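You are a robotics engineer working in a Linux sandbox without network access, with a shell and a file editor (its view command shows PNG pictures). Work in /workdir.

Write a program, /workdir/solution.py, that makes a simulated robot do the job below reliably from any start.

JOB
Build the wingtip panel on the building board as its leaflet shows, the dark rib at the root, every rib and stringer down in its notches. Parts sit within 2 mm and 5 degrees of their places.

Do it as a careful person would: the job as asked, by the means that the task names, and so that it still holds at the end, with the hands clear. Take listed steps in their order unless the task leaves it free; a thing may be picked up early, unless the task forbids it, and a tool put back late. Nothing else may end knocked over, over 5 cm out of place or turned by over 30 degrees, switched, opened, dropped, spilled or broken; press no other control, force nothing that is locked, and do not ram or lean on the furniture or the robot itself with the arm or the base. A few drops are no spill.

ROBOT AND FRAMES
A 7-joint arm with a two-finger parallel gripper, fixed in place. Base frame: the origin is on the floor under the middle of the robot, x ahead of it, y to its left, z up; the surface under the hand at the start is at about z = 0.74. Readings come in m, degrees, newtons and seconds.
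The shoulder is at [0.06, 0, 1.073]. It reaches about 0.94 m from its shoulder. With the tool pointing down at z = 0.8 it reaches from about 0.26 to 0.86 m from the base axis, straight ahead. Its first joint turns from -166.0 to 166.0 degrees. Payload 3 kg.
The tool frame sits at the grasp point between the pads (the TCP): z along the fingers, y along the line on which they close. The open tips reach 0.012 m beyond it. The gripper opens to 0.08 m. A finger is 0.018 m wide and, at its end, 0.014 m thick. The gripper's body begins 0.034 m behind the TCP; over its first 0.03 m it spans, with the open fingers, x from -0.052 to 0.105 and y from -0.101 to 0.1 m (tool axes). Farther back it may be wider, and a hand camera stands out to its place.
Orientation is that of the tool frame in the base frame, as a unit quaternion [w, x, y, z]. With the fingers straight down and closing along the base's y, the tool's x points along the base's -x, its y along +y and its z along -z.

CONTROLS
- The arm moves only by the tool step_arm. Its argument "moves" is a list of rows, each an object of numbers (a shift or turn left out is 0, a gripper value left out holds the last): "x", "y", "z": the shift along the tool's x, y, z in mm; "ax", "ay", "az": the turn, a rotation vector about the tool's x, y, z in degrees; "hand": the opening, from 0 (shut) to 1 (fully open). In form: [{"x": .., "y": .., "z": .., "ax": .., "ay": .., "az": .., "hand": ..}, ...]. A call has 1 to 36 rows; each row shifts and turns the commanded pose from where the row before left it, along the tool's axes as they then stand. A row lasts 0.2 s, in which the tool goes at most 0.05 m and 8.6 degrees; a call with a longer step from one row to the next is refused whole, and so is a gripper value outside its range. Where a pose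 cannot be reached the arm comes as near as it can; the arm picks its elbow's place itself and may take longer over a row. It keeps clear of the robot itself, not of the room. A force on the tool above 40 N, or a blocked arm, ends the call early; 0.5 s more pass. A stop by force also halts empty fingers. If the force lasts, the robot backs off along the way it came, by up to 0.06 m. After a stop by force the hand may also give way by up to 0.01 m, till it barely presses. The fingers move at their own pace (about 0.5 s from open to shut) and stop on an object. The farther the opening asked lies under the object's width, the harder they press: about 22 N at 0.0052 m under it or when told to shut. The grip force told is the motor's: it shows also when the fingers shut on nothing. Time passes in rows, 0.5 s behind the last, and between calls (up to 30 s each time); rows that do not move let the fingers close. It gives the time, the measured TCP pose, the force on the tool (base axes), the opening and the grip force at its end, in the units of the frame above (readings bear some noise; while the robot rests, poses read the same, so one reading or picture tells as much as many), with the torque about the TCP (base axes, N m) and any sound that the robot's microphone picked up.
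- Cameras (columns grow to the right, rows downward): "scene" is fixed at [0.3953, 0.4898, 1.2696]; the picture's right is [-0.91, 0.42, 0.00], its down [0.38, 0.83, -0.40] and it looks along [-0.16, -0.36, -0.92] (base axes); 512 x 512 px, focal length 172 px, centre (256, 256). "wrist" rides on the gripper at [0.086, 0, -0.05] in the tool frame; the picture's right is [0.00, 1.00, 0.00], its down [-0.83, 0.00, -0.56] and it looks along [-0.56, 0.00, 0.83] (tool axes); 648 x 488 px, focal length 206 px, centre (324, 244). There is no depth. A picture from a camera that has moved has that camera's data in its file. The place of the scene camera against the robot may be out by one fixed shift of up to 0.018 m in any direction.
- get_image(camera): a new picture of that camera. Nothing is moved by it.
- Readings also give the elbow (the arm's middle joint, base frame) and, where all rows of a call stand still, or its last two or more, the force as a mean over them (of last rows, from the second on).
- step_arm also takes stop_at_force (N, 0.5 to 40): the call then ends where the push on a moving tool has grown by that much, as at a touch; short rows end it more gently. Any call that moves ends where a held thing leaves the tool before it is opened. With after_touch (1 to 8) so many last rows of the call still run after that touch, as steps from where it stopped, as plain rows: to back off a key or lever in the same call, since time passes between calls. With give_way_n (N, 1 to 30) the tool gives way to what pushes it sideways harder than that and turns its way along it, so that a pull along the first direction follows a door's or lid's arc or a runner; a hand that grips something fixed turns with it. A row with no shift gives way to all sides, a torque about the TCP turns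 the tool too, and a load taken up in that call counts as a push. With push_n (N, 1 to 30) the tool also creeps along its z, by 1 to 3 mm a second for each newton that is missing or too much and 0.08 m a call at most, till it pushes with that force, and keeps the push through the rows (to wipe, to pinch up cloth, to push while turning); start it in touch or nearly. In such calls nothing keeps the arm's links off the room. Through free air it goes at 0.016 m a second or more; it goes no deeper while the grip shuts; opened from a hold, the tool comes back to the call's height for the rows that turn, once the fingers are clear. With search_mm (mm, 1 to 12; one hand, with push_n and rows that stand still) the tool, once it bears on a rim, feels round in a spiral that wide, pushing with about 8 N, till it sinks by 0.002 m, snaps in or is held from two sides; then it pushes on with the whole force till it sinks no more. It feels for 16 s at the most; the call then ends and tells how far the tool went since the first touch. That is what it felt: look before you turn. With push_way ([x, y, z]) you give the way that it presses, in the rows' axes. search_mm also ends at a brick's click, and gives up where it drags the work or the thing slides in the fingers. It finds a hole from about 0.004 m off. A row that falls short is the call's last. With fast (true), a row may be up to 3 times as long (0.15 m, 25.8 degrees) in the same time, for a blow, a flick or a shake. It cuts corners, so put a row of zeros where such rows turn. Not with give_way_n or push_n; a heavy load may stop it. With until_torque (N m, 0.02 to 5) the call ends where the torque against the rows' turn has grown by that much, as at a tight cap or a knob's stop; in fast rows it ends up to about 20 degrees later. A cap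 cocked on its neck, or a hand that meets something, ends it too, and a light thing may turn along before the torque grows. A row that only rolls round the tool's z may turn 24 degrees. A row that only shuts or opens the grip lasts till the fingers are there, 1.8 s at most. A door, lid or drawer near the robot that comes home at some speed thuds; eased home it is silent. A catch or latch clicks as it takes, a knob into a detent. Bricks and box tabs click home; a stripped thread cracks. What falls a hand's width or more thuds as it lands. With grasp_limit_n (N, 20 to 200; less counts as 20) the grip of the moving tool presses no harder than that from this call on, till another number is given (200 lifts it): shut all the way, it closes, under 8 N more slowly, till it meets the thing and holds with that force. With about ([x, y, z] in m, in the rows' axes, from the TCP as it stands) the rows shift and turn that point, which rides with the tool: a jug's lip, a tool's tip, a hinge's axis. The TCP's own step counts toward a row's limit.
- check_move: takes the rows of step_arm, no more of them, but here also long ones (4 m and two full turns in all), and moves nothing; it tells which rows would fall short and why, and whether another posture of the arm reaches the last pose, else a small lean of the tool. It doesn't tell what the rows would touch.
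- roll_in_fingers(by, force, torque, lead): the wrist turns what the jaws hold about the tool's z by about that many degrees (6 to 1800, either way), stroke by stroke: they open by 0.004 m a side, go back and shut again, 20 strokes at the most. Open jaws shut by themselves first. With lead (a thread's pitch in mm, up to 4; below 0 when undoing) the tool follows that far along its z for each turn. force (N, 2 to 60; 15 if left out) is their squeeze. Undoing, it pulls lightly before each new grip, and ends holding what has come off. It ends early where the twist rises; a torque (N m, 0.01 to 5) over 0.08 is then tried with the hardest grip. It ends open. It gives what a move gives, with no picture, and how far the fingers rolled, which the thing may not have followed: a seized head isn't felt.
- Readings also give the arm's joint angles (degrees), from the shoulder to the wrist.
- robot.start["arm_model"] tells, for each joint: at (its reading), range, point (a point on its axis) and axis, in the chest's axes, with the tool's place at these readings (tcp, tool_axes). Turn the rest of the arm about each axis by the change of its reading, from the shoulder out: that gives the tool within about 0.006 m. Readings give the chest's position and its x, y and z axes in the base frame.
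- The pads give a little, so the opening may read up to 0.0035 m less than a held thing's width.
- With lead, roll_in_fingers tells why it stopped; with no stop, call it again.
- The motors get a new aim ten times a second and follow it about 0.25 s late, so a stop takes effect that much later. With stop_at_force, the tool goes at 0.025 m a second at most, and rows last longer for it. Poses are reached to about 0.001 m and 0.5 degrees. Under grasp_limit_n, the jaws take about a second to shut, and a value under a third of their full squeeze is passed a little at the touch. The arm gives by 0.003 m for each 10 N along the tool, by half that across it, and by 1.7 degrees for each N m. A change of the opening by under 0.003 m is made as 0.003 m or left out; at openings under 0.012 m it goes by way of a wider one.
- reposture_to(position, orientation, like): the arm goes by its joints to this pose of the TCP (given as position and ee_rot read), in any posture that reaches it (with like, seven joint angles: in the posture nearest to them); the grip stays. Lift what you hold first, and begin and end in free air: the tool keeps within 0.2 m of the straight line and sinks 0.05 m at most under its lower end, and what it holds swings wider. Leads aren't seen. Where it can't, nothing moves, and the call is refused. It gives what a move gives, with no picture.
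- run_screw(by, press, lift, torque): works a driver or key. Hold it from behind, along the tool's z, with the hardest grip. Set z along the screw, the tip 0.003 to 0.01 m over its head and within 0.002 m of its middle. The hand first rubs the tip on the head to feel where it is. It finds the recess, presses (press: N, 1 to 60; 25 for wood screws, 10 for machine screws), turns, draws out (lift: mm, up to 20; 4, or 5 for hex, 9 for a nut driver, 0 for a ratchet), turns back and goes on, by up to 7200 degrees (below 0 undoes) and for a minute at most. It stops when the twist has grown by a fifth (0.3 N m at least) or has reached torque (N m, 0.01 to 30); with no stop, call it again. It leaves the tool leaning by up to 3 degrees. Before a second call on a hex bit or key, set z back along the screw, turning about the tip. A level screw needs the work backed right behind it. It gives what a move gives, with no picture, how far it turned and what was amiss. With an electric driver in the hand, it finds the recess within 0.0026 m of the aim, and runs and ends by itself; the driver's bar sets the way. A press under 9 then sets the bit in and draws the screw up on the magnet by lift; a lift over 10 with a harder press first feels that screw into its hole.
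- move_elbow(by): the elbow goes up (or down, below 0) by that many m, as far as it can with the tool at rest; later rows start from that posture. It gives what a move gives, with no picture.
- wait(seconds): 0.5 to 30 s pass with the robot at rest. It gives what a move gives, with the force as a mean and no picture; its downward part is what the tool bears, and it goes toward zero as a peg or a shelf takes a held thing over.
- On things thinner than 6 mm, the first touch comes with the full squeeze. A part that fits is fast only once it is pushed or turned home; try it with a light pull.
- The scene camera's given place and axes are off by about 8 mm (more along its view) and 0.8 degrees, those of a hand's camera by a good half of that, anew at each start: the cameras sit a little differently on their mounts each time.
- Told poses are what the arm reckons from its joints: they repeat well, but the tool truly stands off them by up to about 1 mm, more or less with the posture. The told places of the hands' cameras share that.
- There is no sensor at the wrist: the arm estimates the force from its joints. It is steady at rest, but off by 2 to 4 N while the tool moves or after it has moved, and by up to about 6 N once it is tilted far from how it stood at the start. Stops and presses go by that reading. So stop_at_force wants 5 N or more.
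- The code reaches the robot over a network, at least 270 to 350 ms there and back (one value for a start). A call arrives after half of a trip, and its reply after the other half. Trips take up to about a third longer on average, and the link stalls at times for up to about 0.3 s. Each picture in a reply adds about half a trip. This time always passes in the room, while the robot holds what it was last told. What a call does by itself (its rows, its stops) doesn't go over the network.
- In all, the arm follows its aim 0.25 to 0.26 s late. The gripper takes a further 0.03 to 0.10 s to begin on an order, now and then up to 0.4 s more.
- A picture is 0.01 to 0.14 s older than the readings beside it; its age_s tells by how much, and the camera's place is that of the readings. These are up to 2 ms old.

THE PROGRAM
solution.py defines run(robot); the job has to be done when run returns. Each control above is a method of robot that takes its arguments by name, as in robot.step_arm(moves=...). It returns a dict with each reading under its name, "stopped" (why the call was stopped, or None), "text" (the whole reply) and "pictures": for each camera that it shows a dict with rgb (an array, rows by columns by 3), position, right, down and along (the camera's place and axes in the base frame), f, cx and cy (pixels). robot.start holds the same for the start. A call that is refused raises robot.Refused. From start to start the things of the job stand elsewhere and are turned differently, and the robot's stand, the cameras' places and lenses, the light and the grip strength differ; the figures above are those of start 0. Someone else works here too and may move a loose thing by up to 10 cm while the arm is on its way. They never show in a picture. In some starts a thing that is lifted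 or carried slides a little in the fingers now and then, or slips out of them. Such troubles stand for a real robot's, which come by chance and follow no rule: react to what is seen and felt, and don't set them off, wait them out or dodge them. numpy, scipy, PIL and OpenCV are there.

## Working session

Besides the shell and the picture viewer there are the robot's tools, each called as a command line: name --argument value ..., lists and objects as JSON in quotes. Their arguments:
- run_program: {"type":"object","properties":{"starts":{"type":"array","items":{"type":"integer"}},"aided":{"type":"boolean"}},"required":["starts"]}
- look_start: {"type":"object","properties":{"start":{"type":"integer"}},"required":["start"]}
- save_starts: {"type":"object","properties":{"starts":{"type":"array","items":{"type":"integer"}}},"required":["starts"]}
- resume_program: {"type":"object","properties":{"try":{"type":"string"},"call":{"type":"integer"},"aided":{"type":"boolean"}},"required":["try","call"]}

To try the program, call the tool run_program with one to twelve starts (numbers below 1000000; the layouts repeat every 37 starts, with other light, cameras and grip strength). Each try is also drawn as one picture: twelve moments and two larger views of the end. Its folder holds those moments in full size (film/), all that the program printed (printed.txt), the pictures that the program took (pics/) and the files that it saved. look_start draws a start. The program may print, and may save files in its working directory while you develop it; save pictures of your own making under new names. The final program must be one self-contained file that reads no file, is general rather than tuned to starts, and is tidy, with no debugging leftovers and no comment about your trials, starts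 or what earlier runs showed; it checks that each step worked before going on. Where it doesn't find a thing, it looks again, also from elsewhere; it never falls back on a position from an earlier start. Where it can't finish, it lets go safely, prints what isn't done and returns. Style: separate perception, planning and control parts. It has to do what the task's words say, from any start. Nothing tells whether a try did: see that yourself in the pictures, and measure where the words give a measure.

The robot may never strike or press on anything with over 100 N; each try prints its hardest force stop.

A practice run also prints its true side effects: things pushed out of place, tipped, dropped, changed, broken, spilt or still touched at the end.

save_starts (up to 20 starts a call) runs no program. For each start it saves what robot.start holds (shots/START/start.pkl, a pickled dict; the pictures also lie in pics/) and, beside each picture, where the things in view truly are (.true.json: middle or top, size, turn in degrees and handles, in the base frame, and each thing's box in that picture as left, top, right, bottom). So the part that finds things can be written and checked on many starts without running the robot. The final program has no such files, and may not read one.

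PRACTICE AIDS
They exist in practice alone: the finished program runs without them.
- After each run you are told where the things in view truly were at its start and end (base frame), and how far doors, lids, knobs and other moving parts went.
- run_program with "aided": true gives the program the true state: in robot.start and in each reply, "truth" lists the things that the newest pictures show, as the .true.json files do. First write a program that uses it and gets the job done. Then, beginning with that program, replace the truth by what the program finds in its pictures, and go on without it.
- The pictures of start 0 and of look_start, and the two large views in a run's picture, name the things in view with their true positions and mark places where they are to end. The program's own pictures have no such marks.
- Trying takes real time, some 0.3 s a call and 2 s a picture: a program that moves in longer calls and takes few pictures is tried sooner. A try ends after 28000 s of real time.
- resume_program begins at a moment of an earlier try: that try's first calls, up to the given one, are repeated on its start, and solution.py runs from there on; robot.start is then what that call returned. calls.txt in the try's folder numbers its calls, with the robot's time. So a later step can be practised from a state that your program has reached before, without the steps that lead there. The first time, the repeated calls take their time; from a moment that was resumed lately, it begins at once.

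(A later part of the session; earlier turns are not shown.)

```bash
cd /workdir; ls; cat rec.sh; cat rg.sh; ls -d runs/* 2>/dev/null | tail -5; wc -l dev/*.py
```

```text
__pycache__
an.py
ba1.py
ba2.py
build.py
chk.py
dev
ed.py
joints.txt
lay.py
lib.py
log.txt
mont.py
mot.py
p1.py
p2.py
p3.py
pics
rec.sh
rg.sh
runs
shots
shp.py
sl.sh
slides.py
sm.py
solution.py
start0
sv.py
t1.py
t10.py
t11.py
t12.py
t13.py
t14.py
t15.py
t16.py
t17.py
t18.py
t19.py
t2.py
t20.py
t21.py
t22.py
t23.py
t24.py
t25.py
t26.py
t27.py
t28.py
t3.py
t4.py
t5.py
t6.py
t7.py
t8.py
t9.py
tp.py
v
views.pkl
#!/bin/bash
# recovery lines of a run
for d in runs/$1*; do echo "== $d"; awk '/INJECT|SLIP|AMISS/{on=1} on' $d/log.txt | grep -e INJECT -e SLIP -e SETBACK -e 'fallen?' -e close -e 'grip ' -e ' near' -e '  down' -e shut -e 'put down' -e pushed -e dragged -e pressed -e 'no room' -e ' sits' -e stuck -e AMISS -e HOLD -e ASTRAY -e Error -e '=====' | sed 's/  */ /g; s/np.float..//g' | cut -c1-${2:-100} | head -${3:-60}; done
#!/bin/bash
# rg.sh run from to [width]
awk -v a=$2 -v b=$3 '{n=substr($1,2,length($1)-2)+0} /^\[/&&n>=a&&n<=b' runs/$1/log.txt | grep -v -e filled -e 'stop:' -e follow -e slot | sed 's/  */ /g; s/np.float..//g' | cut -c1-${4:-110}
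runs/043_start18
runs/043_start5
runs/043_start6
runs/043_start7
runs/043_start9
   226 dev/a_geometry.py
   174 dev/b_models.py
    40 dev/base.py
   259 dev/c_fit.py
   382 dev/d_find.py
    39 dev/dbg.py
    22 dev/e1.py
    31 dev/e10.py
     8 dev/e11.py
    39 dev/e2.py
    32 dev/e3.py
    21 dev/e4.py
    12 dev/e5.py
    36 dev/e6.py
    31 dev/e7.py
    16 dev/e8.py
     2 dev/e8a.py
    21 dev/e9.py
     4 dev/e9a.py
   287 dev/e_plan.py
   200 dev/f_control.py
   602 dev/g_job.py
    59 dev/x.py
  2543 total
```

```bash
cd /workdir; cat dev/g_job.py
```

```text
# ======================================================================================
# The job: looking around
# ======================================================================================


class Scout:
    """Carries the hand camera about and keeps what it has found: the panel, the leaflet and the loose parts."""

    def __init__(self, hand):
        self.hand, self.planner, self.camera = hand, hand.planner, hand.camera
        self.panel = None
        self.rack = []
        self.loose = []
        self.leads = []
        self.missed = {}

    def look_from(self, tool):
        with suppress(OutOfReach):
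            self.hand.travel(self.planner.within_reach(tool), None if self.hand.held else Arm.FULL_OPENING)
        return self.camera.look()

    def overview(self, bearing):
        return self.look_from(tool_pose(self.planner.point_at(bearing, 330, TABLE_Z + 350), bearing, 12))

    def overviews(self, near, turns=(0, -25, 25)):
        """Overviews toward a point and to both sides of it, each with the middle of what it shows."""
        first = self.planner.bearing(near)
        for turn in turns:
            yield self.overview(first + turn), self.planner.point_at(first + turn, 560, TABLE_Z)

    def sightings_of_board(self, near):
        """Overviews that show the board, each with the board's rough pose."""
        for overview, middle in self.overviews(near, (0, -25, 25, -50, 50, 12)):
            seen = find_board(overview, middle, 600, self.hand.load())
            log('board?', seen and seen.support)  #DBG
            if seen and seen.support > 0.35:
                yield overview, level(seen.pose, BOARD_Z)

    def survey(self):
        """Finds the board and the leaflet, the hand camera's true place on its mount, and its colour cast."""
        planner = self.planner
        hint = find_board(View(self.hand.picture("scene")), (250, 250), 800)
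        near = hint.pose if hint and hint.support > 0.5 else self.hand.tool
        for overview, board in self.sightings_of_board(near[:3, 3]):
            centre, heading = board[:3, 3], planner.bearing(board[:3, 3])
            views = [self.look_from(planner.viewpoint(centre, height, heading + turn, ahead))
                     for turn, height, ahead in ((-75, 200, 20), (0, 230, 15), (75, 200, 20), (150, 200, 20))]
            correction, board, error = calibrate(views, board)
            log('calibration', to_step(correction), error, board[:3, 3], yaw_of(board))  #DBG
            if error < 1.0:
                self.camera.correction, self.camera.white = correction, paper_colour(views, board)
                self.panel = Panel(board)
                overview.pose = overview.told @ correction
                self.note_leaflet([overview, views[1]])
                return
        raise Setback("the building board is not to be seen")

    def note_leaflet(self, views):
        """Finds the leaflet in these views, or else in further overviews."""
        board = Body(BOARD, self.panel.pose)
        further = ([overview] for overview, _ in self.overviews(board.middle, (-20, 20, 0)))
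        for some in itertools.chain([views], further):
            leaflet = find_leaflet(some, board)
            log('leaflet', leaflet and leaflet.support, leaflet and to_step(inv(board.pose) @ leaflet.pose))  #DBG
            if leaflet and leaflet.support > 0.6:
                self.planner.leaflet = leaflet.pose
                return

    def find_board_again(self):
        panel, planner = self.panel, self.planner
        for overview, board in self.sightings_of_board(panel.pose[:3, 3]):
            turned = abs(wrap(yaw_of(board) - yaw_of(panel.pose))) > 90
            panel.pose = board @ END_FOR_END if turned else board
            view = self.look_from(planner.viewpoint(board[:3, 3], 230, planner.bearing(board[:3, 3]), 15))
            if panel.follow(view, self.hand.load(), 12.0):
                log('board again', panel.pose[:3, 3], yaw_of(panel.pose))  #DBG
                self.note_leaflet([overview, view])
                return
        raise Setback("the building board is not to be seen")

    def fixtures(self):
        leaflet = self.planner.leaflet
        return self.panel.bodies() + ([] if leaflet is None else [Body(LEAFLET, leaflet)])

    def around(self, part):
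        """The other things that may be near a part."""
        return self.panel.bodies() + self.rack + [p for p in self.loose if p is not part and p.quality > 0]

    def strays(self, kind):
        return [p for p in self.loose if p.is_stray and p.kind is kind]

    def note_stray(self, part):
        self.loose.append(replace(part, quality=0.0, is_stray=True))
        return self.loose[-1]

    def note_found(self, found, is_outdated):
        """Puts newly found parts in the place of those that they are or that are outdated."""
        self.loose = found + [p for p in self.loose if (p.is_stray or not is_outdated(p))
                              and all(overlap(p, q) < 0.4 or p.is_stray and p.kind is not q.kind for q in found)]

    def is_on_bench(self, T):
        return np.linalg.norm((T - self.panel.pose)[:2, 3]) < 620 and 380 < self.planner.radius(T) < 900

    def look_at(self, centre, height, headings, aheads=(22, 30)):
        return self.look_from(self.planner.easiest([self.planner.viewpoint(centre, height, heading, ahead)
                                                    for ahead in aheads for heading in headings]))

    def scan_for_strips(self, centre):
        """Looks at the surroundings of a point from two sides and notes the loose strips there."""
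        centre, bearing = np.array([*centre[:2], TABLE_Z + REST_HEIGHT]), self.planner.bearing(centre)
        views = [self.look_at(centre, height, bearing + np.array(turns))
                 for height, turns in ((260, (0, 30, -30)), (220, (70, -70)))]
        wanted = Counter(s.kind for s in self.panel.seats if s.filled is None and s.kind.shape is not RIB)
        found = find_strips(views, wanted, centre, 330, self.fixtures())
        log('scan', centre)  #DBG
        for p in found: log('  found', p.kind.name, p.pose[:3, 3], yaw_of(p.pose), to_step(pose(yaw=-yaw_of(p.pose)) @ p.pose)[3:5], p.quality)  #DBG
        self.note_found(found, lambda p: p.shape is not RIB and np.linalg.norm(p.pose[:3, 3] - centre) < 150)

    def scan_for_ribs(self, centre):
        """Looks for the rack near a point, then along its slots, and notes the ribs in them."""
        centre, bearing = np.array([*centre[:2], TABLE_Z + RACK_FLOOR]), self.planner.bearing(centre)
        seen = find_rack(self.look_at(centre, 240, bearing + np.array((0, 30, -30))), centre, self.fixtures())
        log('rack?', centre, seen and (seen.pose[:3, 3], yaw_of(seen.pose), seen.quality))  #DBG
        if seen is None or seen.quality < 0.66:
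            return
        ends = yaw_of(seen.pose) + np.array((0, 180))
        views = [self.look_at(seen.pose[:3, 3], 200, [end + turn for turn in turns for end in ends], (20, 30, 38))
                 for turns in ((0, 12, -12), (30, -30))]
        seen = fit(views[:1], [Body(RACK, seen.pose)], (5, 20, 1, 0.3, 0.3, 2), self.fixtures(), [((0, 1), (6, 25))])
        found = find_ribs(views, Body(RACK, seen.pose), self.fixtures())
        log('rack', seen.pose[:3, 3], yaw_of(seen.pose), seen.quality, [(p.kind.name[0], round(float(p.quality), 2), int(yaw_of(p.pose))) for p in found])  #DBG
        self.rack = [Body(RACK, seen.pose)]
        self.note_found(found, lambda p: p.shape is RIB)

    def places_to_look(self, kind):
        """Where a part of that kind may be: where one was glimpsed or missed, then where an overview shows its like."""
        while self.leads:
            yield self.leads.pop()
        yield from [p.pose[:3, 3] for p in self.loose if p.kind is kind and not p.is_stray][:1]
        for overview, middle in self.overviews(self.panel.pose[:3, 3]):
            scanned = []
            for _ in range(3):
                known = self.fixtures() + [p for p in self.loose if p.quality > 0.7]
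                likes = (blue_plates(overview, middle, 600, 5) if kind.shape is RIB
                         else crests(overview, kind, middle, 600, known))
                places = [T[:3, 3] for T in likes if self.is_on_bench(T)]
                places = [p for p in places if all(np.linalg.norm(p - q) > 110 for q in scanned)][:1]
                scanned += places
                yield from places

    def locate(self, kind):
        places = self.places_to_look(kind)
        scan, good = (self.scan_for_ribs, 0.45) if kind.shape is RIB else (self.scan_for_strips, 0.62)
        while True:
            parts = [p for p in self.loose if p.kind is kind and p.quality > good and not p.is_stray]
            if parts:
                return max(parts, key=lambda p: p.quality)
            place = next(places, None)
            if place is None:
                if kind in self.missed:
                    self.note_stray(self.missed.pop(kind))
                raise Setback(f"no {kind.name} is to be seen")
            scan(place)

    def doubt(self, part):
        """Forgets a part and its neighbours, so that their place is looked at anew."""
        if not part.is_stray:
            self.loose = [p for p in self.loose if p.is_stray or np.linalg.norm(p.middle - part.middle) > 200]
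            self.leads.append(part.middle)
            self.missed[part.kind] = part

    def recover(self, stray, hints):
        """Looks for a stray from several sides and ever more widely, then closely; tells whether it was found."""
        centre, bearing = (*stray.middle[:2], TABLE_Z + REST_HEIGHT), self.planner.bearing(stray.middle)
        others = self.around(stray)
        for height, turn, reach, swing in ((210, 70, 30, 12), (240, -70, 110, 40), (320, 70, 220, 60)):
            views = [self.look_at(centre, height + 30, bearing + np.array((0, 30, -30))),
                     self.look_at(centre, height, bearing + np.array((turn, -turn)))]
            found = find_fallen(views, stray, others, reach, swing, hints)
            log('fallen?', reach, found.kind.name, found.middle, yaw_of(found.pose), lean_of(found.pose), found.quality)  #DBG
            if found.quality > 0.5:
                views = [self.look_at(found.middle, 150, yaw_of(found.pose) + side + np.array((0, 180)), (25, 35))
                         for side in (50, -50)]
                guesses = [found] + [found.rolled(180)] * (abs(lean_of(found.pose)) > 60)
                seen = max((fit_fallen(views, guess, others, 4) for guess in guesses), key=lambda f: f.quality)
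                log('  close', found.at(seen.pose).middle, yaw_of(seen.pose), lean_of(seen.pose), seen.pose[2, 0] * 57.3, seen.support, seen.lengthwise)  #DBG
                if seen.quality > 0.6:
                    stray.pose, stray.quality = seen.pose, seen.quality
                    return True
        stray.quality = 0.0
        return False

    def look_at_board(self, tools):
        """Views from these poses, placed by the board as they show it."""
        panel, views = self.panel, []
        for tool in tools:
            view = self.look_from(tool)
            if not panel.follow(view):
                raise BoardMoved()
            views.append((view, inv(panel.pose) @ view.pose))
        for view, place in views:
            view.pose = panel.pose @ place
        return [view for view, _ in views]

    def inspection_poses(self, seat):
        """Poses that look along a seat from both sides of it, or with no seat across the board from all along it."""
        def effort(heading):
            turn = abs(wrap(heading - yaw_of(self.hand.command @ DOWN)))
            return planner.strain([planner.viewpoint(place[:3, 3], 170, heading, 28)]) + turn / 250

        panel, planner = self.panel, self.planner
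        if seat:
            place = panel.pose @ seat.place
            way = min(yaw_of(place), yaw_of(place) + 180, key=effort)
            spots = apply(pose(*place[:3, 3], yaw=way), [(0, -55, 0), (0, 55, 0)])
        else:
            way, spots = planner.bearing(panel.pose[:3, 3]), apply(panel.pose, [(x, 0, 0) for x in (-115, 0, 115)])
        return [planner.easiest([planner.viewpoint(spot, height, way, 28) for height in (170, 200)]) for spot in spots]

    def inspect(self, seat=None):
        """Measures the parts on the board, with an eye to one seat or else to all; gives the seats that seem amiss."""
        panel, views = self.panel, self.look_at_board(self.inspection_poses(seat))
        amiss = []
        for other in panel.seats:
            if other.filled is not None:
                seen = panel.refit(other, views, (1, 1, 1, 1, 0.5, 0.5))
                log('INSPECT', other, to_step(inv(other.place) @ inv(panel.pose) @ seen.pose), seen.support, seen.lengthwise, seen.samples, misplacement(other.kind.shape, inv(panel.pose) @ seen.pose, other.place), 'J' * (seat in (None, other)))  #DBG
                if seen.support > 0.55 and seen.samples > 40:
                    other.filled = inv(panel.pose) @ seen.pose
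                if seat in (None, other):
                    if seen.support <= 0.55 or not is_in_place(other, other.filled, 0.2 * other.faults):
                        amiss.append(other)
                elif seen.support > 0.7 and seen.samples > 200 and not is_in_place(other, other.filled, 1.0):
                    amiss.append(other)
        return amiss

    def confirmed(self, suspects):
        return [seat for seat in suspects if seat in self.inspect(seat)]


# ======================================================================================
# The job: building
# ======================================================================================

PATIENCE = 4


class Fetcher:
    """Gets the part for a seat into the hand, upright."""

    APPROACH = 45.0

    def __init__(self, hand, scout):
        self.hand, self.scout, self.planner = hand, scout, hand.planner
        self.refused = []
        self.grip = self.taken_at = None

    @property
    def grip_serves(self):
        return all(T is not self.taken_at for T in self.refused)

    def fetch(self, seat):
        """A stray comes first.  Tells whether the hand holds a part; it does not if a stray lies in the seat."""
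        scout = self.scout
        strays = scout.strays(seat.kind)
        if not any(self.retrieve(stray, seat) for stray in strays):
            lacking = sum(s.kind is seat.kind and s.filled is None for s in scout.panel.seats)
            if len(strays) >= lacking and all(stray.quality > 0 for stray in strays):
                raise Setback(f"the fallen {seat.kind.name} is not to be had")
            part = scout.locate(seat.kind)
            self.take(part, self.planner.grip(part, scout.panel.pose @ seat.place, scout.around(part), self.refused))
        return self.hand.held is not None

    def retrieve(self, stray, seat):
        """Takes a stray; one that lies on its side is first stood up against the board's edge.  Where the fingers
< truncated lines 276-302 >
...rn True
            stray = self.put_down(perch(self.hand.held, facing))
        return False

    def take(self, part, grip):
        """Looks at the part from just over it, takes it and lifts it."""
        hand, scout, name = self.hand, self.scout, part.kind.name
        log('grip', grip.cost, to_step(grip.hold @ DOWN), to_step(grip.turned), grip.opening, grip.room)  #DBG
        self.grip, self.taken_at = grip, unrolled(part.pose) @ grip.hold
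        hand.travel(shifted(self.taken_at, z=self.APPROACH), grip.opening)
        seen = fit_below(hand.camera.look(), part, scout.around(part))
        log('  near', to_step(inv(part.pose) @ seen.pose), seen.support, seen.lengthwise, seen.samples)  #DBG
        if seen.support < 0.65 or seen.quality < 0.55:
            scout.doubt(part)
            raise Setback(f"the {name} is no longer where it was seen")
        pick = unrolled(seen.pose) @ grip.hold
        hand.line(shifted(pick, z=25), rest=0)
        if abs(lean_of(seen.pose)) > UPRIGHT:
            hand.touch_down(pick)
        else:
            hand.touch(shifted(pick, z=max(0.0, TABLE_Z + FINGERTIP + 1.2 - pick[2, 3])), stride=4, force=8)
        log('  down', to_step(inv(pick) @ hand.tool), hand.force)  #DBG
        if not hand.grasp(part.at(seen.pose), grip):
            scout.doubt(part)
            raise Setback(f"the fingers did not close on the {name}")
        scout.loose.remove(part)
        scout.missed.pop(part.kind, None)
        self.taken_at = hand.command
        hand.rise(25, stride=8)
        if hand.holds_upright():
            play = (1.0, 0.7, 1.5) if part.shape is RIB else (1.0, *part.kind.play[1:])
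            hand.see_hold(hand.camera.look(), scout.panel.parts(), play)

    def put_down(self, tool):
        """Lets the held part go at this pose, or where it meets something just over it; gives it as a stray."""
        self.hand.travel(shifted(tool, z=12))
        self.hand.touch(tool, stride=2, force=6)
        log('  put down', to_step(inv(tool) @ self.hand.tool))  #DBG
        return self.scout.note_stray(self.hand.release())

    def drag_free(self, part, before, after):
        hand = self.hand
        hand.travel(shifted(before, z=10), 0.0)
        hand.line(shifted(before, z=2), stride=3)
        hand.wipe(shifted(after, z=2))
        log('  dragged', to_step(inv(after) @ hand.tool), hand.force)  #DBG
        part.pose = after @ inv(before) @ part.pose
        hand.rise()

    def push_upright(self, part):
        """Pushes the foot of a part that leans on the board's edge toward it, with the sides of both fingers."""
        hand = self.hand
        before, after = foot_push(part, self.scout.panel.facing)
        hand.travel(shifted(before, z=10), 60.0)
        hand.touch_down(before)
        hand.touch(shifted(after, z=hand.command[2, 3] - after[2, 3]), stride=2, force=8)
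        log('  pushed', to_step(inv(after) @ hand.tool))  #DBG
        hand.line(hand.command @ pose(x=6), stride=3, rest=0)
        hand.rise()


class Setter:
    """Sets the held part into its seat."""

    NUDGES = [(0, 0), (0, 0), (0, 0.4), (0, -0.4), (-0.6, 0), (0.6, 0), (-1.2, 0), (1.2, 0)]

    def __init__(self, hand, panel, turned):
        self.hand, self.panel, self.turned = hand, panel, turned

    def sight(self, seat):
        """The held part's pose in the board's frame, from one picture of both."""
        view, panel = self.hand.camera.look(), self.panel
        part = self.hand.see_hold(view, panel.parts())
        if not panel.follow(view, [part]):
            raise BoardMoved()
        for other in panel.bearers(seat):
            seen = panel.refit(other, [view], (0.2, 0.2, 0.1, 0.3, 0.03, 0.1), [part])
            if seen.support > 0.6:
                other.filled = inv(panel.pose) @ seen.pose
        log('  filled', *[to_step(inv(s.place) @ s.filled)[[0, 1, 5]] for s in panel.bearers(seat)])  #DBG
        return inv(panel.pose) @ part.pose

    def align(self, seat, offset):
        """Brings the held part to its target with this offset.  The arm comes to rest a little off its aim, and
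        differently each time, so the errors of several arrivals are averaged."""
        hand, shape = self.hand, self.hand.held.shape
        arrivals = 0
        for attempt in range(12):
            actual = self.sight(seat)
            wanted = target(seat, self.panel.seats) @ offset @ self.turned
            error = to_step(inv(wanted) @ actual)
            along, across, height = misplacement(shape, actual, wanted)
            log('  align', attempt, error, along, across)  #DBG
            allowed = seat.kind.tolerance + 0.02 * attempt
            if max(along, across) < allowed and height < 1.5:
                break
            arrivals = 0 if max(along, across) > 1.2 else arrivals + 1
            turning = abs(np.radians(error[5])) * shape.high[0] > 0.55 * allowed
            error *= [1, 1, 1, abs(error[3]) > 0.5, abs(error[4]) > 0.4, turning]
            goal = hand.command @ hand.held.pose @ inv(from_step(error / np.clip(arrivals, 1, 3))) @ inv(hand.held.pose)
            hand.run([goal @ pose(z=-3, yaw=turning), goal, goal])
        if max(along, across) > 2 or height > 4:
            raise Hindrance(f"the {seat.kind.name} does not come to rest over its seat")

    def shift_on_board(self, x=0.0, y=0.0, z=0.0):
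        return shifted(self.hand.command, *(self.panel.pose[:3, :3] @ (x, y, z)))

    def height_over(self, seat):
        """How far the held part's foot is over its seat, by the arm's readings."""
        return (inv(self.panel.pose) @ self.hand.tool @ self.hand.held.pose)[2, 3] - seat.place[2, 3]

    def lower(self, seat, height):
        """Lowers the held part to this height over its seat, or till it or the fingers would touch."""
        depth = min(self.height_over(seat) - height, (inv(self.panel.pose) @ self.hand.tool)[2, 3] - FINGERTIP - 1.5)
        touched = self.hand.touch(self.shift_on_board(z=-depth), stride=1.5, force=6)
        log('DOWN', touched, depth, self.height_over(seat), self.hand.force, self.hand.torque)  #DBG
        return touched

    def lead_in(self, seat):
        """Sets the stringer on the notches' lower rims and slides it up to the higher ones."""
        toward = -np.sign(seat.place[1, 3])
        if self.lower(seat, NOTCH_RIM - 1.2):
            self.hand.line(self.shift_on_board(z=-1.2))
        self.hand.line(self.shift_on_board(y=toward * (LEAD_IN + 0.6)), stride=0.6)
        log('  slid', to_step(inv(target(seat, self.panel.seats) @ self.turned) @ self.sight(seat)), self.hand.force)  #DBG
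        self.hand.line(self.shift_on_board(y=-toward * 0.4))

    def slide_home(self):
        """Slides a rib that bears on the floor of the spar's notch toward its nose, till its slot drops over it."""
        hand = self.hand
        hand.line(self.shift_on_board(z=-1.8))
        for _ in range(14):
            lag = (inv(self.panel.pose) @ hand.command - inv(self.panel.pose) @ hand.tool)[:3, 3]
            log('  slide', lag, hand.force)  #DBG
            if lag[2] > -0.5 or lag[1] > 1.6:
                break
            hand.run([self.shift_on_board(y=0.25, z=1.0)] + [self.shift_on_board(y=0.5)] * 2)
        hand.command = self.shift_on_board(y=-lag[1])

    def work_in(self, seat):
        """Lowers the part into its seat; where it is held up, it is lifted a little and tried a hair to the side."""
        last = np.zeros(2)
        for offset in seat.kind.feels:
            if any(offset):
                x, y, _ = seat.place[:3, :3] @ (*(offset - last), 0)
                self.hand.run([self.shift_on_board(z=2.0)] + [self.shift_on_board(x, y, 2.0)] * 2)
            last = np.array(offset)
            self.lower(seat, -1.0)
            if seat.kind.shape is RIB and not any(offset) and seat.kind.caught < self.height_over(seat) < 15:
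                log('  bears', to_step(inv(seat.place @ self.turned) @ self.sight(seat)))  #DBG
                self.slide_home()
                self.lower(seat, -1.0)
            if self.height_over(seat) < seat.kind.caught:
                return True
        return False

    def settle(self, seat):
        """Brings a part that is in its seat fully down.  A strip is laid against its brackets on one side and at the
        root, so that the notches of all three line up."""
        if self.panel.bearers(seat):
            self.hand.line(self.shift_on_board(z=-np.clip(self.height_over(seat), 0, 3)), stride=1)
        else:
            self.hand.line(self.shift_on_board(-0.9, 0.8 * np.sign(seat.place[1, 3])))

    @staticmethod
    def hover(seat):
        """The offset from its target at which a part begins to go down."""
        kind, outward = seat.kind, np.sign(seat.place[1, 3])
        return pose(-2.0 * (kind.shape is RIB), outward * LEAD_IN * (kind.shape is STRINGER), kind.entry + 3.0)

    def approach(self, seat):
        over_seat = self.panel.pose @ shifted(target(seat, self.panel.seats) @ self.hover(seat), z=14)
        self.hand.travel(over_seat @ self.turned @ inv(self.hand.held.pose))

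    def insert(self, seat):
        """Tells whether the part went in and was let go.  If not, it is still held just over the seat."""
        hand, kind = self.hand, seat.kind
        for along, across in self.NUDGES:
            self.align(seat, pose(along, across) @ self.hover(seat))
            top = hand.command
            if kind.shape is STRINGER:
                self.lead_in(seat)
            if self.work_in(seat):
                actual = self.sight(seat)
                log('  sits', (along, across), to_step(inv(seat.place @ self.turned) @ actual))  #DBG
                if misplacement(kind.shape, actual, seat.place @ self.turned)[2] < kind.caught + 1.5:
                    self.settle(seat)
                    seat.filled = target(seat, self.panel.seats)
                    hand.release()
                    return True
            log('  stuck', (along, across))  #DBG
            hand.line(top, stride=4)
        return False


class Builder:
    """Fills the seats in the leaflet's order and checks each."""

    def __init__(self, robot):
        self.hand = Hand(robot)
        self.scout = Scout(self.hand)
        self.fetcher = Fetcher(self.hand, self.scout)
        self.has_lost_board = False

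    def next_seat(self):
        """The first seat that can be worked on; one that keeps failing waits for the others and is given up at last."""
        panel = self.scout.panel
        ready = [s for s in panel.seats
                 if not s.is_checked and s.tries < 3 * PATIENCE and all(b.filled is not None for b in panel.bearers(s))]
        held = [s for s in ready if self.hand.held and s.kind is self.hand.held.kind]
        return min(held or ready, key=lambda s: s.tries // PATIENCE, default=None)

    def fill(self, seat):
        hand, fetcher = self.hand, self.fetcher
        if hand.held and not (hand.held.kind is seat.kind and hand.holds_upright() and fetcher.grip_serves):
            fetcher.put_down(fetcher.taken_at)
        if hand.held or fetcher.fetch(seat):
            setter = Setter(hand, self.scout.panel, fetcher.grip.turned)
            setter.approach(seat)
            if not setter.insert(seat):
                fetcher.put_down(shifted(hand.command, z=-seat.kind.entry))
                raise Setback(f"the {seat.kind.name} does not go into its seat")

    def press_down(self, seat):
        """Presses a part down with the shut fingers where it stands too high."""
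        hand, board = self.hand, self.scout.panel.pose
        along = yaw_of(board @ seat.place)
        for point, excess in presses(seat):
            tool = hand.planner.easiest([tool_pose(apply(board, point) + (0, 0, FINGERTIP), along + turn, pitch)
                                         for pitch in (0, -14) for turn in (0, 180)])
            hand.travel(shifted(tool, z=8), 0.0)
            hand.touch(shifted(tool, z=-excess - 1.5), stride=1.2, force=8)
            log('  pressed', point, excess, to_step(inv(tool) @ hand.tool)[:3])  #DBG
            hand.rise()

    def check(self, seat):
        """Inspects the seat's part, and after the last one all parts.  One that is still amiss at a second look is
        pressed down or set anew."""
        scout, panel = self.scout, self.scout.panel
        amiss = scout.confirmed(scout.inspect(seat))
        if not amiss and all(s.is_checked or s is seat for s in panel.seats):
            amiss = scout.confirmed(scout.inspect())
        seat.is_checked = True
        for other in amiss:
            print(f"the {other} does not sit as it should")
            log('AMISS', other)  #DBG
            other.is_checked, other.faults = False, other.faults + 1
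        for other in amiss:
            is_only_high = presses(other) and is_in_place(other, other.filled, (1, 1, 7))
            if is_only_high and (other.faults % 2 or not panel.is_free(other)):
                self.press_down(other)
            elif panel.is_free(other):
                scout.note_stray(other.kind.at(panel.pose @ other.filled))
                other.filled = None

    def work_on(self, seat):
        seat.tries += 1
        log('=====', seat)  #DBG
        try:
            if self.has_lost_board:
                self.scout.find_board_again()
                self.has_lost_board = False
            if seat.filled is None:
                self.fill(seat)
            self.check(seat)
        except Setback as setback:
            print(setback)
            log('SETBACK', setback)  #DBG
            self.has_lost_board |= isinstance(setback, BoardMoved)
            if isinstance(setback, Hindrance) and self.hand.held:
                self.fetcher.refused.append(self.fetcher.taken_at)
            if isinstance(setback, Slip):
                log('SLIP at', self.hand.tool[:3, 3], (inv(self.scout.panel.pose) @ self.hand.tool)[:3, 3])  #DBG
                self.scout.note_stray(setback.part)

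    def let_go(self):
        """Puts a part that is still held back where it was taken, or else down where the hand is."""
        hand = self.hand
        with suppress(Setback):
            if hand.held:
                self.fetcher.put_down(self.fetcher.taken_at)
        with suppress(Setback):
            if hand.held:
                hand.touch(shifted(hand.command, z=TABLE_Z + FINGERTIP - hand.command[2, 3]), stride=3, force=6)
                hand.release()

    def build(self):
        """Builds as much as it can and gives the seats that are not done."""
        self.scout.survey()
        while seat := self.next_seat():
            self.work_on(seat)
        self.let_go()
        return [seat for seat in self.scout.panel.seats if not seat.is_checked]


def run(robot):
    try:
        undone = ", ".join(map(str, Builder(robot).build()))
        print(f"not done: {undone}" if undone else "the panel is built")
    except Setback as setback:
        print(f"the panel is not built: {setback}")
```

```bash
cd /workdir; sed -n 272,305p dev/g_job.py; ./rec.sh 043_start5 120 70; ls runs/043_start5
```

```text
        return self.hand.held is not None

    def retrieve(self, stray, seat):
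        """Takes a stray; one that lies on its side is first stood up against the board's edge.  Where the fingers
        lack room, it is left for later."""
        scout, planner, board, facing = self.scout, self.planner, self.scout.panel.pose, self.scout.panel.facing
        for _ in range(6):
            if not scout.recover(stray, [board @ seat.place]):
                return False
            for turn in seat.kind.turns:
                if not seat.faults and is_in_place(seat, inv(board) @ stray.pose @ pose(yaw=turn), (1, 1, 6)):
                    seat.filled = inv(board) @ stray.pose @ pose(yaw=turn)
                    scout.loose.remove(stray)
                    return True
            if leans_on(stray, facing):
                self.push_upright(stray)
                continue
            if abs(lean_of(stray.pose)) < UPRIGHT:
                grip = planner.grip(stray, board @ seat.place, scout.around(stray), self.refused)
            else:
                grip = planner.pinch(stray, facing, scout.around(stray))
            if grip.room < -0.5:
                log('no room', grip.room)  #DBG
                if way := planner.drag(stray, facing, scout.around(stray)):
                    self.drag_free(stray, *way)
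                    continue
                if seat.tries <= PATIENCE:
                    return False
            self.take(stray, grip)
            if self.hand.holds_upright():
                return True
            stray = self.put_down(perch(self.hand.held, facing))
        return False

== runs/043_start5
[203] INJECT ('carry', 0.504163456080871)
[205] SETBACK the rib has slipped out of the fingers
[205] SLIP at [357.7 549.7 825.7] [-65.78 1.84 69.54]
[205] ===== rib at x -28, y 0 mm
[209] fallen? 30 rib [374.9 532.52 773.82] 48.43 -60.10 0.38
[213] fallen? 110 rib [297.73 572.01 778.46] 38.09 108.39 0.90
[217] close [297.37 572. 777.87] 38.24 106.49 10.30 0.89 0.82
[217] grip -2.33 [-14.3 -12.42 4.11 0. -0. 0. ] [0. 0. 0. 0. 0. 0.] 36.05 3.05
[219] near [ 0.04 0.1 0.36 0.07 0.03 -0.04] 0.88 0.85 186.65
[222] down [-0.28 0.22 1.4 0.11 -0.19 -0.21] [-0.1 1. 2.4]
[223] shut 5.00 26.05 [-10.7 7.9 3.2]
[226] put down [-0.64 0.69 0.16 0.11 -0.1 -0.26]
[232] fallen? 30 rib [311.49 407.75 744.26] -50.87 -91.89 0.93
[236] close [311.67 407.74 742.68] -51.05 -91.46 0.28 0.88 0.84
[236] grip -2.29 [ 42.9 14.47 10.64 0. -0. 180. ] [0. 0. 0. 0. 0. 0.] 34.05 3.96
[238] near [ 0.58 -0.54 0.42 0.24 -0.07 0.02] 0.86 0.77 187.28
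[241] down [ 0.77 -0.19 1.23 -0.31 -0.1 0.05] [-1.6 1.6 0.3]
[242] shut 27.80 29.05 [-1.5 1.6 0.4]
[245] put down [ 0.27 -0.33 0.06 0.17 -0.09 0.03]
[251] fallen? 30 rib [329.24 418.61 751.48] -41.51 -49.24 0.85
[255] close [328.9 418.61 752.11] -41.64 -49.88 -0.04 0.84 0.80
[259] pushed [21.09 -0.37 0.55 -0.05 0.03 0.04]
[265] fallen? 30 rib [329.11 418.57 751.99] -41.46 -48.85 0.82
[269] close [329.05 418.54 751.98] -41.54 -50.27 0.01 0.88 0.83
[273] pushed [20.92 0.22 0.45 0.05 0.07 0.04]
[279] fallen? 30 rib [329.06 418.36 752.02] -41.48 -49.57 0.84
[283] close [328.93 418.57 752.1 ] -41.53 -50.33 -0.01 0.88 0.82
[288] pushed [-0.55 -1. -0.74 -0.25 0.19 0.19]
[294] fallen? 30 rib [333.18 421.75 755.55] -42.43 -0.32 0.84
[298] close [332.55 421.72 756.52] -42.26 -0.22 -0.26 0.93 0.80
[298] grip 1.29 [ 33.64 0. 30.1 0. -0. 180. ] [0. 0. 0. 0. 0. 0.] 17.23 2.25
[300] near [ 1.18 0.58 -0.03 0.17 0.01 -0.13] 0.91 0.67 108.35
[302] down [-0.33 -0.25 0.67 0.01 -0.35 0.17] [-0.4 0.9 1.6]
[303] shut 3.40 4.00 [-0.3 1. 1.6]
[305] HOLD [-0.38 0.36 -0. -0.12 -0.06 -0.54] 0.86 0.49 3.40
[328] stuck (0, 0)
[345] stuck (0, 0)
[368] stuck (0, 0.4)
[385] stuck (0, -0.4)
[406] stuck (-0.6, 0)
[423] stuck (0.6, 0)
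[448] stuck (-1.2, 0)
[452] SETBACK the board is no longer where it was seen
[452] ===== rib at x -28, y 0 mm
[463] SETBACK the board is no longer where it was seen
[463] ===== rib at x -28, y 0 mm
[489] stuck (0, 0)
[491] SETBACK the board is no longer where it was seen
[491] ===== rib at x 28, y 0 mm
[517] stuck (0, 0)
[538] stuck (0, 0)
[557] stuck (0, 0.4)
[582] stuck (0, -0.4)
[601] stuck (-0.6, 0)
[622] stuck (0.6, 0)
[643] stuck (-1.2, 0)
[666] stuck (1.2, 0)
[669] ASTRAY [ 1.06 -0.08 -5.65 -0.07 0.18 0.12] [35.8, 39.7, 17.8, 104.6, -18.5, 38.7, -164.8]
[671] put down [ 1.73 -0.93 -13.66 0.09 0.38 -0.03]
[673] SETBACK the rib does not go into its seat
[673] ===== rib at x 28, y 0 mm
[677] fallen? 30 rib [425.51 480.05 789.85] 53.33 -0.98 0.82
[681] close [425.44 480.12 790.13] 53.32 -1.01 6.78 0.88 0.76
[681] grip 0.07 [ 3. 0. 23.5 0. -0. 0. ] [0. 0. 0. 0. 0. 0.] 18.06 3.74
[683] near [-1.26 -0.15 -0.07 -0.09 -0.02 -0. ] 0.92 0.80 172.10
[685] down [-0.66 0.01 0.14 0.02 0.16 0.14] [-2.4 0.3 1.1]
[686] shut 3.30 4.00 [-2.4 0.2 1.1]
[688] HOLD [ 0.58 -0.1 -0.28 0.09 -0.23 -0.62] 0.87 0.44 3.30
[709] stuck (0, 0)
[736] stuck (0, 0)
calls.txt
film
film.png
joints.txt
log.txt
pics
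printed.txt
solution.py
views.pkl
```

```bash
cd /workdir; cat dev/e_plan.py
```

```text
# ======================================================================================
# Planning: reach, clearance, routes, viewpoints and grips
# ======================================================================================

DOWN = pose(pitch=180)
FINGERTIP = 12.7
TRAVEL_HEIGHT = 62.0
PERCH_ROLL = 20.0


def tool_pose(position, heading, pitch=0.0):
    """The tool pointing down with its camera looking toward the heading; pitch leans the fingers that way."""
    return pose(*position, yaw=heading) @ pose(pitch=-pitch) @ DOWN


def straight(start, goal, stride, turn):
    step = to_step(inv(start) @ goal)
    count = int(np.ceil(max(np.linalg.norm(step[:3]) / stride, np.linalg.norm(step[3:]) / turn, 1e-6)))
    return [start @ from_step(step * k / count) for k in range(1, count + 1)]


def nearest_on(path, T):
    """The pose on a path of poses that is nearest to T."""
    steps = [(a, to_step(inv(a) @ b), to_step(inv(a) @ T)) for a, b in zip(path, path[1:])]
    poses = [a @ from_step(step * np.clip(step @ way / (step @ step + 1e-9), 0, 1)) for a, step, way in steps]
    return min(poses, key=lambda P: np.linalg.norm(to_step(inv(P) @ T)))


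def lattice(*spans, pitch=24.0):
    return np.array(list(itertools.product(*(np.linspace(a, b, int((b - a) / pitch) + 2) for a, b in spans))))


@dataclass
class Grip:
    """hold: the tool's pose in the part's unrolled frame.  width: the part's, between the fingers.  room: the least gap
    beside the fingers.  turned: how the part is turned against its seat as it goes in."""
    cost: float
    hold: np.ndarray = None
    width: float = 0.0
    opening: float = 0.0
    room: float = 0.0
    turned: np.ndarray = None


def finger_room(tool, opening, bodies):
    """The least gap between the fingers, on their way down, and the bodies."""
    tips = apply(tool, [(x, side * (opening / 2 + y), FINGERTIP) for x in (-9, 9) for y in (0, 14) for side in (-1, 1)])
    if any(b.shape.contains(apply(inv(b.pose), tips)).any() for b in bodies if not isinstance(b, Part)):
        return -5.0
    x, y, z = np.vstack([apply(inv(tool) @ b.pose, b.shape.points) for b in bodies]).T
    thickness = 14 + np.clip(-4 - z, 0, 16) * 0.75
    outside = np.max([np.abs(x) - 9, np.abs(y) - opening / 2 - thickness,
                      opening / 2 - np.abs(y), z - FINGERTIP + 1.0], 0)
    return outside.min()


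def crowding(room):
    return (max(0.0, 3 - room) / 2) ** 2


def perch(held, board):
    """The tool's pose to let go of a part that it holds on its side: tipped over the board's near edge, foot outward,
    so that it sinks onto its foot."""
    tool = max((pose(roll=PERCH_ROLL) @ tool_pose((0, 0, 0), heading) for heading in (0, 180)),
               key=lambda T: (T @ held.pose)[1, 2])
    part = apply(tool @ held.pose, held.shape.points)
    middle = apply(tool, held.middle)
    half = np.abs(apply(held.pose, held.shape.points)[:, 1]).max() + 4
    tips = apply(tool, [(0, side * (half + y), FINGERTIP) for y in range(0, 15, 2) for side in (-1, 1)])
    edge = part[:, 1].min() + held.kind.overhang
    _, y, z = np.vstack([part, tips]).T
    return board @ pose(-middle[0], NEAR_EDGE - edge, np.max(np.where(y > edge, 0, -BOARD_THICKNESS) - z) + 0.5) @ tool


def leans_on(part, board):
    """Whether the part stands aslant on the table with its top against the board's near edge."""
    local = inv(board @ pose(y=NEAR_EDGE)) @ part.pose
    x, y, z = apply(local, part.shape.points).T
    return (UPRIGHT < abs(lean_of(local)) < 72 and abs(local[0, 0]) > 0.95 and local[1, 2] > 0 and abs(x.mean()) < 120
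            and z.min() < 4 - BOARD_THICKNESS and y.max() > -2)


def foot_push(part, board):
    """The tool's poses, on the table, before and after it pushes a leaning part's foot toward the board."""
    x, y, _ = apply(inv(board) @ part.pose, part.shape.points).T
    return [board @ tool_pose(((x.min() + x.max()) / 2, place - 9, FINGERTIP - BOARD_THICKNESS), 90)
            for place in (y.min() - 7, NEAR_EDGE - part.kind.width - 3)]


class Planner:
    """Knows what the arm reaches and keeps the hand and its load off the leaflet."""

    NEAREST = 290.0
    HAND = np.vstack([lattice((-32, 32), (-101, 101), (-125, -34)), lattice((-52, 105), (-45, 45), (-110, -34)),
                      lattice((-60, 60), (-60, 60), (-290, -125), pitch=45), lattice((-9, 9), (-32, 32), (-34, 13))])

    def __init__(self, start, tool, mount):
        model = start["arm_model"]
        chest = frame(start["chest axes"], 1000 * np.asarray(start["chest position"]))
        self.shoulder, elbow, wrist = apply(chest, 1000 * np.asarray(model["point"]))[[1, 3, 5]]
        self.span = np.linalg.norm(elbow - self.shoulder) + np.linalg.norm(wrist - elbow)
        self.wrist = apply(inv(tool), wrist)
        self.spin_zero = model["at"][6] + np.degrees(np.arctan2(self.wrist[1], self.wrist[0]))
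        self.spin_middle, self.spin_reach = np.mean(model["range"][6]), np.ptp(model["range"][6]) / 2
        self.mount = mount
        self.leaflet = None

    def bearing(self, point):
        return float(np.degrees(np.arctan2(point[1] - self.shoulder[1], point[0] - self.shoulder[0])))

    def point_at(self, bearing, radius, height):
        return apply(pose(*self.shoulder[:2], height, yaw=bearing), (radius, 0, 0))

    def radius(self, T):
        return np.linalg.norm((T[:3, 3] - self.shoulder)[:2])

    def spin(self, T):
        """The last joint's angle at this pose, from the middle of its range."""
        x, y, _ = apply(inv(T), self.shoulder)
        return wrap(self.spin_zero - np.degrees(np.arctan2(y, x)) - self.spin_middle)

    def slack(self, T):
        """How much farther the arm could stretch at this pose."""
        x, y, z = apply(inv(T), self.shoulder)
        return self.span - np.hypot(np.hypot(x, y) - np.hypot(*self.wrist[:2]), z - self.wrist[2])

    def clearance(self, poses, load=None):
        """The least distance of the hand, and of the body that it holds, from the leaflet."""
        if self.leaflet is None:
            return np.inf
        points = self.HAND if load is None else np.vstack([self.HAND, apply(load.pose, load.shape.points[::9])])
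        x, y, z = np.vstack([apply(inv(self.leaflet) @ T, points) for T in poses]).T
        front = z * np.sin(np.radians(LEAFLET_LEAN)) - y * np.cos(np.radians(LEAFLET_LEAN))
        return np.max([front, np.abs(x) - LEAFLET_SIZE[0] / 2, y - LEAFLET_SIZE[1], z - LEAFLET_SIZE[2]], 0).min()

    def strain(self, poses, load=None):
        """Grows as the poses come near the leaflet or the arm's limits; from about 1 on they are out of bounds."""
        shortfalls = [(60 - self.clearance(poses, load)) / 57, (40 - min(map(self.slack, poses))) / 34,
                      (self.NEAREST + 50 - min(map(self.radius, poses))) / 50,
                      (max(abs(self.spin(T)) for T in poses) - self.spin_reach + 50) / 38]
        return float(np.sum(np.clip(shortfalls, 0, None) ** 4))

    def _polar(self, T):
        bearing, heading = self.bearing(T[:3, 3]), yaw_of(T @ DOWN)
        relative = wrap(heading - bearing + self.spin_middle) - self.spin_middle
        lean = to_step(inv(tool_pose(T[:3, 3], heading)) @ T)[3:]
        return np.r_[bearing, self.radius(T), T[2, 3], relative, lean]

    def _from_polar(self, q):
        return tool_pose(self.point_at(*q[:3]), q[0] + q[3]) @ from_step(np.r_[0, 0, 0, q[4:]])

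    def _rows(self, corners):
        poses = []
        for a, b in zip(corners, corners[1:]):
            d = b - a
            way = np.linalg.norm([np.radians(d[0]) * max(a[1], b[1]), d[1], d[2]])
            count = int(np.ceil(max(way / 42.0, (abs(d[0] + d[3]) + np.linalg.norm(d[4:])) / 7.5) - 1e-3))
            poses += [self._from_polar(a + d * k / count) for k in range(1, count + 1)]
        return poses

    def route(self, start, goal, load=None):
        """A way up, across and down to the goal that swings inward where the leaflet is in the way."""
        a, b = self._polar(start), self._polar(goal)
        points = [(0, 0, FINGERTIP)] if load is None else apply(load.pose, load.shape.corners)
        hang = max(T[2, 3] - apply(T, points)[:, 2].min() for T in (start, goal))
        over_a, over_b = a.copy(), b.copy()
        over_a[2], over_b[2] = (max(q[2], TABLE_Z + TRAVEL_HEIGHT + hang) for q in (a, b))
        routes = [self._rows([a, over_a, over_b, b])]
        for inward in (40, 90, 150, 220):
            in_a, in_b = over_a.copy(), over_b.copy()
            in_a[1] = in_b[1] = max(min(a[1], b[1]) - inward, self.NEAREST)
            routes.append(self._rows([a, over_a, in_a, in_b, over_b, b]))
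        wanted = min(30.0, self.clearance([start, goal], load) - 1.0)
        return max(routes, key=lambda poses: min(wanted, self.clearance(poses + [goal], load))) or [goal]

    def viewpoint(self, target, height, heading, ahead, pitch=0.0):
        """The tool's pose with its camera that high over the target and that many degrees short of it."""
        T = tool_pose((0, 0, 0), heading, pitch)
        eye = apply(pose(*target, yaw=heading), (-height * np.tan(np.radians(ahead)), 0, height))
        return shifted(T, *(eye - (T @ self.mount)[:3, 3]))

    def within_reach(self, T):
        """The pose, moved toward the shoulder or away from it as far as the arm needs to be at ease."""
        q = self._polar(T)
        radii = np.arange(max(q[1], self.NEAREST + 20), self.NEAREST, -5)
        return next((P for radius in radii for P in [self._from_polar(np.r_[q[0], radius, q[2:]])]
                     if self.slack(P) > 25), T)

    def easiest(self, poses):
        """The first of the poses that strains little, else the one that strains least."""
        return min(poses, key=lambda T: max(self.strain([T]), 0.2))

    def grip(self, part, goal, others, refused=()):
        """The grip on the sides of an upright part that lets it be set down at the goal."""
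        kind, stance, best = part.kind, unrolled(part.pose), Grip(np.inf)
        opening = kind.width + 13 + 2 * part.shape.high[2] * abs(np.sin(np.radians(lean_of(part.pose))))
        shifts, rises = kind.grip_shifts, (0,)
        if part.is_stray:
            shifts, rises = (*shifts, *np.linspace(-0.6, 0.6, 8) * part.shape.high[0]), (0, 2, 4.5, 6.6, 10)
        for rise, shift, flip, pitch, turn in itertools.product(rises, shifts, (0, 180), (0, -7, -14), kind.turns):
            x, z = kind.grip[0] + (shift if flip else -shift), kind.grip[1] + rise + 9 * np.sin(np.radians(-pitch))
            bite = part.shape.points[np.abs(part.shape.points[:, 0] - x) < 7, 2].max() - z + FINGERTIP
            cost = abs(shift - shifts[0]) / 150 + abs(pitch) / 25 + 0.03 * (flip == 0) + rise / 8
            cost += part.is_stray * (3 / max(bite - 2, 0.1)) ** 2
            if cost > best.cost:
                continue
            held = tool_pose((x, 0, z), flip, pitch)
            pick_cost, hold = min(((self.strain([stance @ T]) + abs(roll) / 25, T)
                                   for roll in (0, -4, 4, -8, 8) for T in [pose(roll=roll) @ held]), key=lambda c: c[0])
            place_cost, turned = min(((self.strain([goal @ T @ held], Body(kind.shape, inv(held))) + (roll / 7) ** 2, T)
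                                      for roll in kind.rolls for T in [pose(yaw=turn) @ pose(roll=roll)]),
                                     key=lambda c: c[0])
            room = finger_room(stance @ hold, opening, others)
            if part.is_stray:
                parts = [body for body in others if isinstance(body, Part)]
                room = min(room, finger_room(goal @ turned @ held, kind.width + 8, parts))
            cost += pick_cost + place_cost + crowding(room)
            cost += sum(np.linalg.norm(to_step(inv(stance @ hold) @ T)) < 15 for T in refused)
            if cost < best.cost:
                best = Grip(cost, hold, kind.width, opening, room, turned)
        return best

    def pinch(self, part, board, others):
        """The grip on a part as it lies, low down on whichever sides it shows, that lets it be perched on the board."""
        stance, best = unrolled(part.pose), Grip(np.inf)
        points = apply(inv(stance) @ part.pose, part.shape.points)
        for x, flip, gap in itertools.product(np.linspace(-0.7, 0.7, 15) * part.shape.high[0], (0, 180), (5.0, 2.5)):
            _, y, z = points[np.abs(points[:, 0] - x) < 9].T
            hold = tool_pose((x, (y.min() + y.max()) / 2, z.min() + FINGERTIP + 0.8), flip)
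            held, opening = part.moved(inv(stance @ hold)), np.ptp(y) + 2 * gap
            room = finger_room(stance @ hold, opening, others)
            cost = (self.strain([stance @ hold]) + self.strain([perch(held, board)], held) + crowding(room)
                    + abs(x) / 200 + 1 / gap - np.ptp(y) / 10)
            if cost < best.cost:
                best = Grip(cost, hold, np.ptp(y), opening, room, np.eye(4))
        return best

    def drag(self, part, board, others):
        """The tool's poses before and after its shut fingers draw a hemmed-in part over the table, if that frees it."""
        points = apply(part.pose, part.shape.points)
        ways = [side * unrolled(part.pose)[:3, 1] for side in (-1, 1)]
        room, away = max(((self.pinch(part.moved(pose(*30 * way)), board, others).room, way) for way in ways),
                         key=lambda r: r[0])
        top = np.r_[part.middle[:2], points[:, 2].max() + FINGERTIP]
        tools = [self.easiest([tool_pose(top + offset * away, yaw_of(part.pose) + turn) for turn in (90, -90)])
                 for offset in range(0, 12, 2)]
        tool = next((T for T in tools if finger_room(T, 0, others) > 1.5), None)
        if room > 2 and tool is not None and points[:, 2].min() < TABLE_Z + 4:
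            return tool, shifted(tool, *30 * away)
        return None


def target(seat, seats):
    """Where the part goes in the board's frame, so that it meets the notches of the parts as they stand."""
    x, y = seat.place[:2, 3]
    if seat.kind.shape is RIB:
        tail, nose, middle = (apply(s.filled, (x, dy, z)) for s, (dy, z) in zip(seats, ((7, 10), (-4.5, 18), (0, 17))))
        slope = (nose[0] - tail[0]) / (nose[1] - tail[1])
        on_chord = tail[0] + slope * (middle[1] - tail[1])
        return pose((on_chord + middle[0]) / 2, middle[1], yaw=90 - np.degrees(slope)) @ pose(-LANES["spar"][0])
    if seat.kind.shape is STRINGER:
        notches = np.array([apply(s.filled, (y, 0, seat.place[2, 3])) for s in seats if s.kind.shape is RIB])
        slope, middle = np.polyfit(notches[:, 0], notches[:, 1], 1)
        return pose(0, middle, seat.place[2, 3], yaw=np.degrees(slope))
    return seat.place


def misplacement(shape, actual, wanted):
    """How far the part's foot is off at its worse end: along, across and in height."""
    ends = np.array([shape.low * (1, 0, 0), shape.high * (1, 0, 0)])
    return np.abs(apply(inv(wanted) @ actual, ends) - ends).max(0)


def is_in_place(seat, actual, slack=0.0):
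    """Whether a part at this pose in the board's frame sits as it should, give or take the slack on each axis."""
    off = misplacement(seat.kind.shape, actual, seat.place)
    return bool(np.all(off < np.add((1.6, 1.8, 1.9), slack))) and abs(lean_of(actual)) < 4.5 + 3 * np.min(slack)


def presses(seat):
    """The points on a part's top at which it stands too high, the worst first, each with how far it should sink."""
    shape, found = seat.kind.shape, []
    for x in (-50, 10, 62) if shape is RIB else (-112, 0, 112):
        top = (x, 0, shape.points[np.abs(shape.points[:, 0] - x) < 9, 2].max())
        point = apply(seat.filled, top)
        found.append((point, point[2] - apply(seat.place, top)[2]))
    return sorted((press for press in found if press[1] > 0.8), key=lambda press: -press[1])
```

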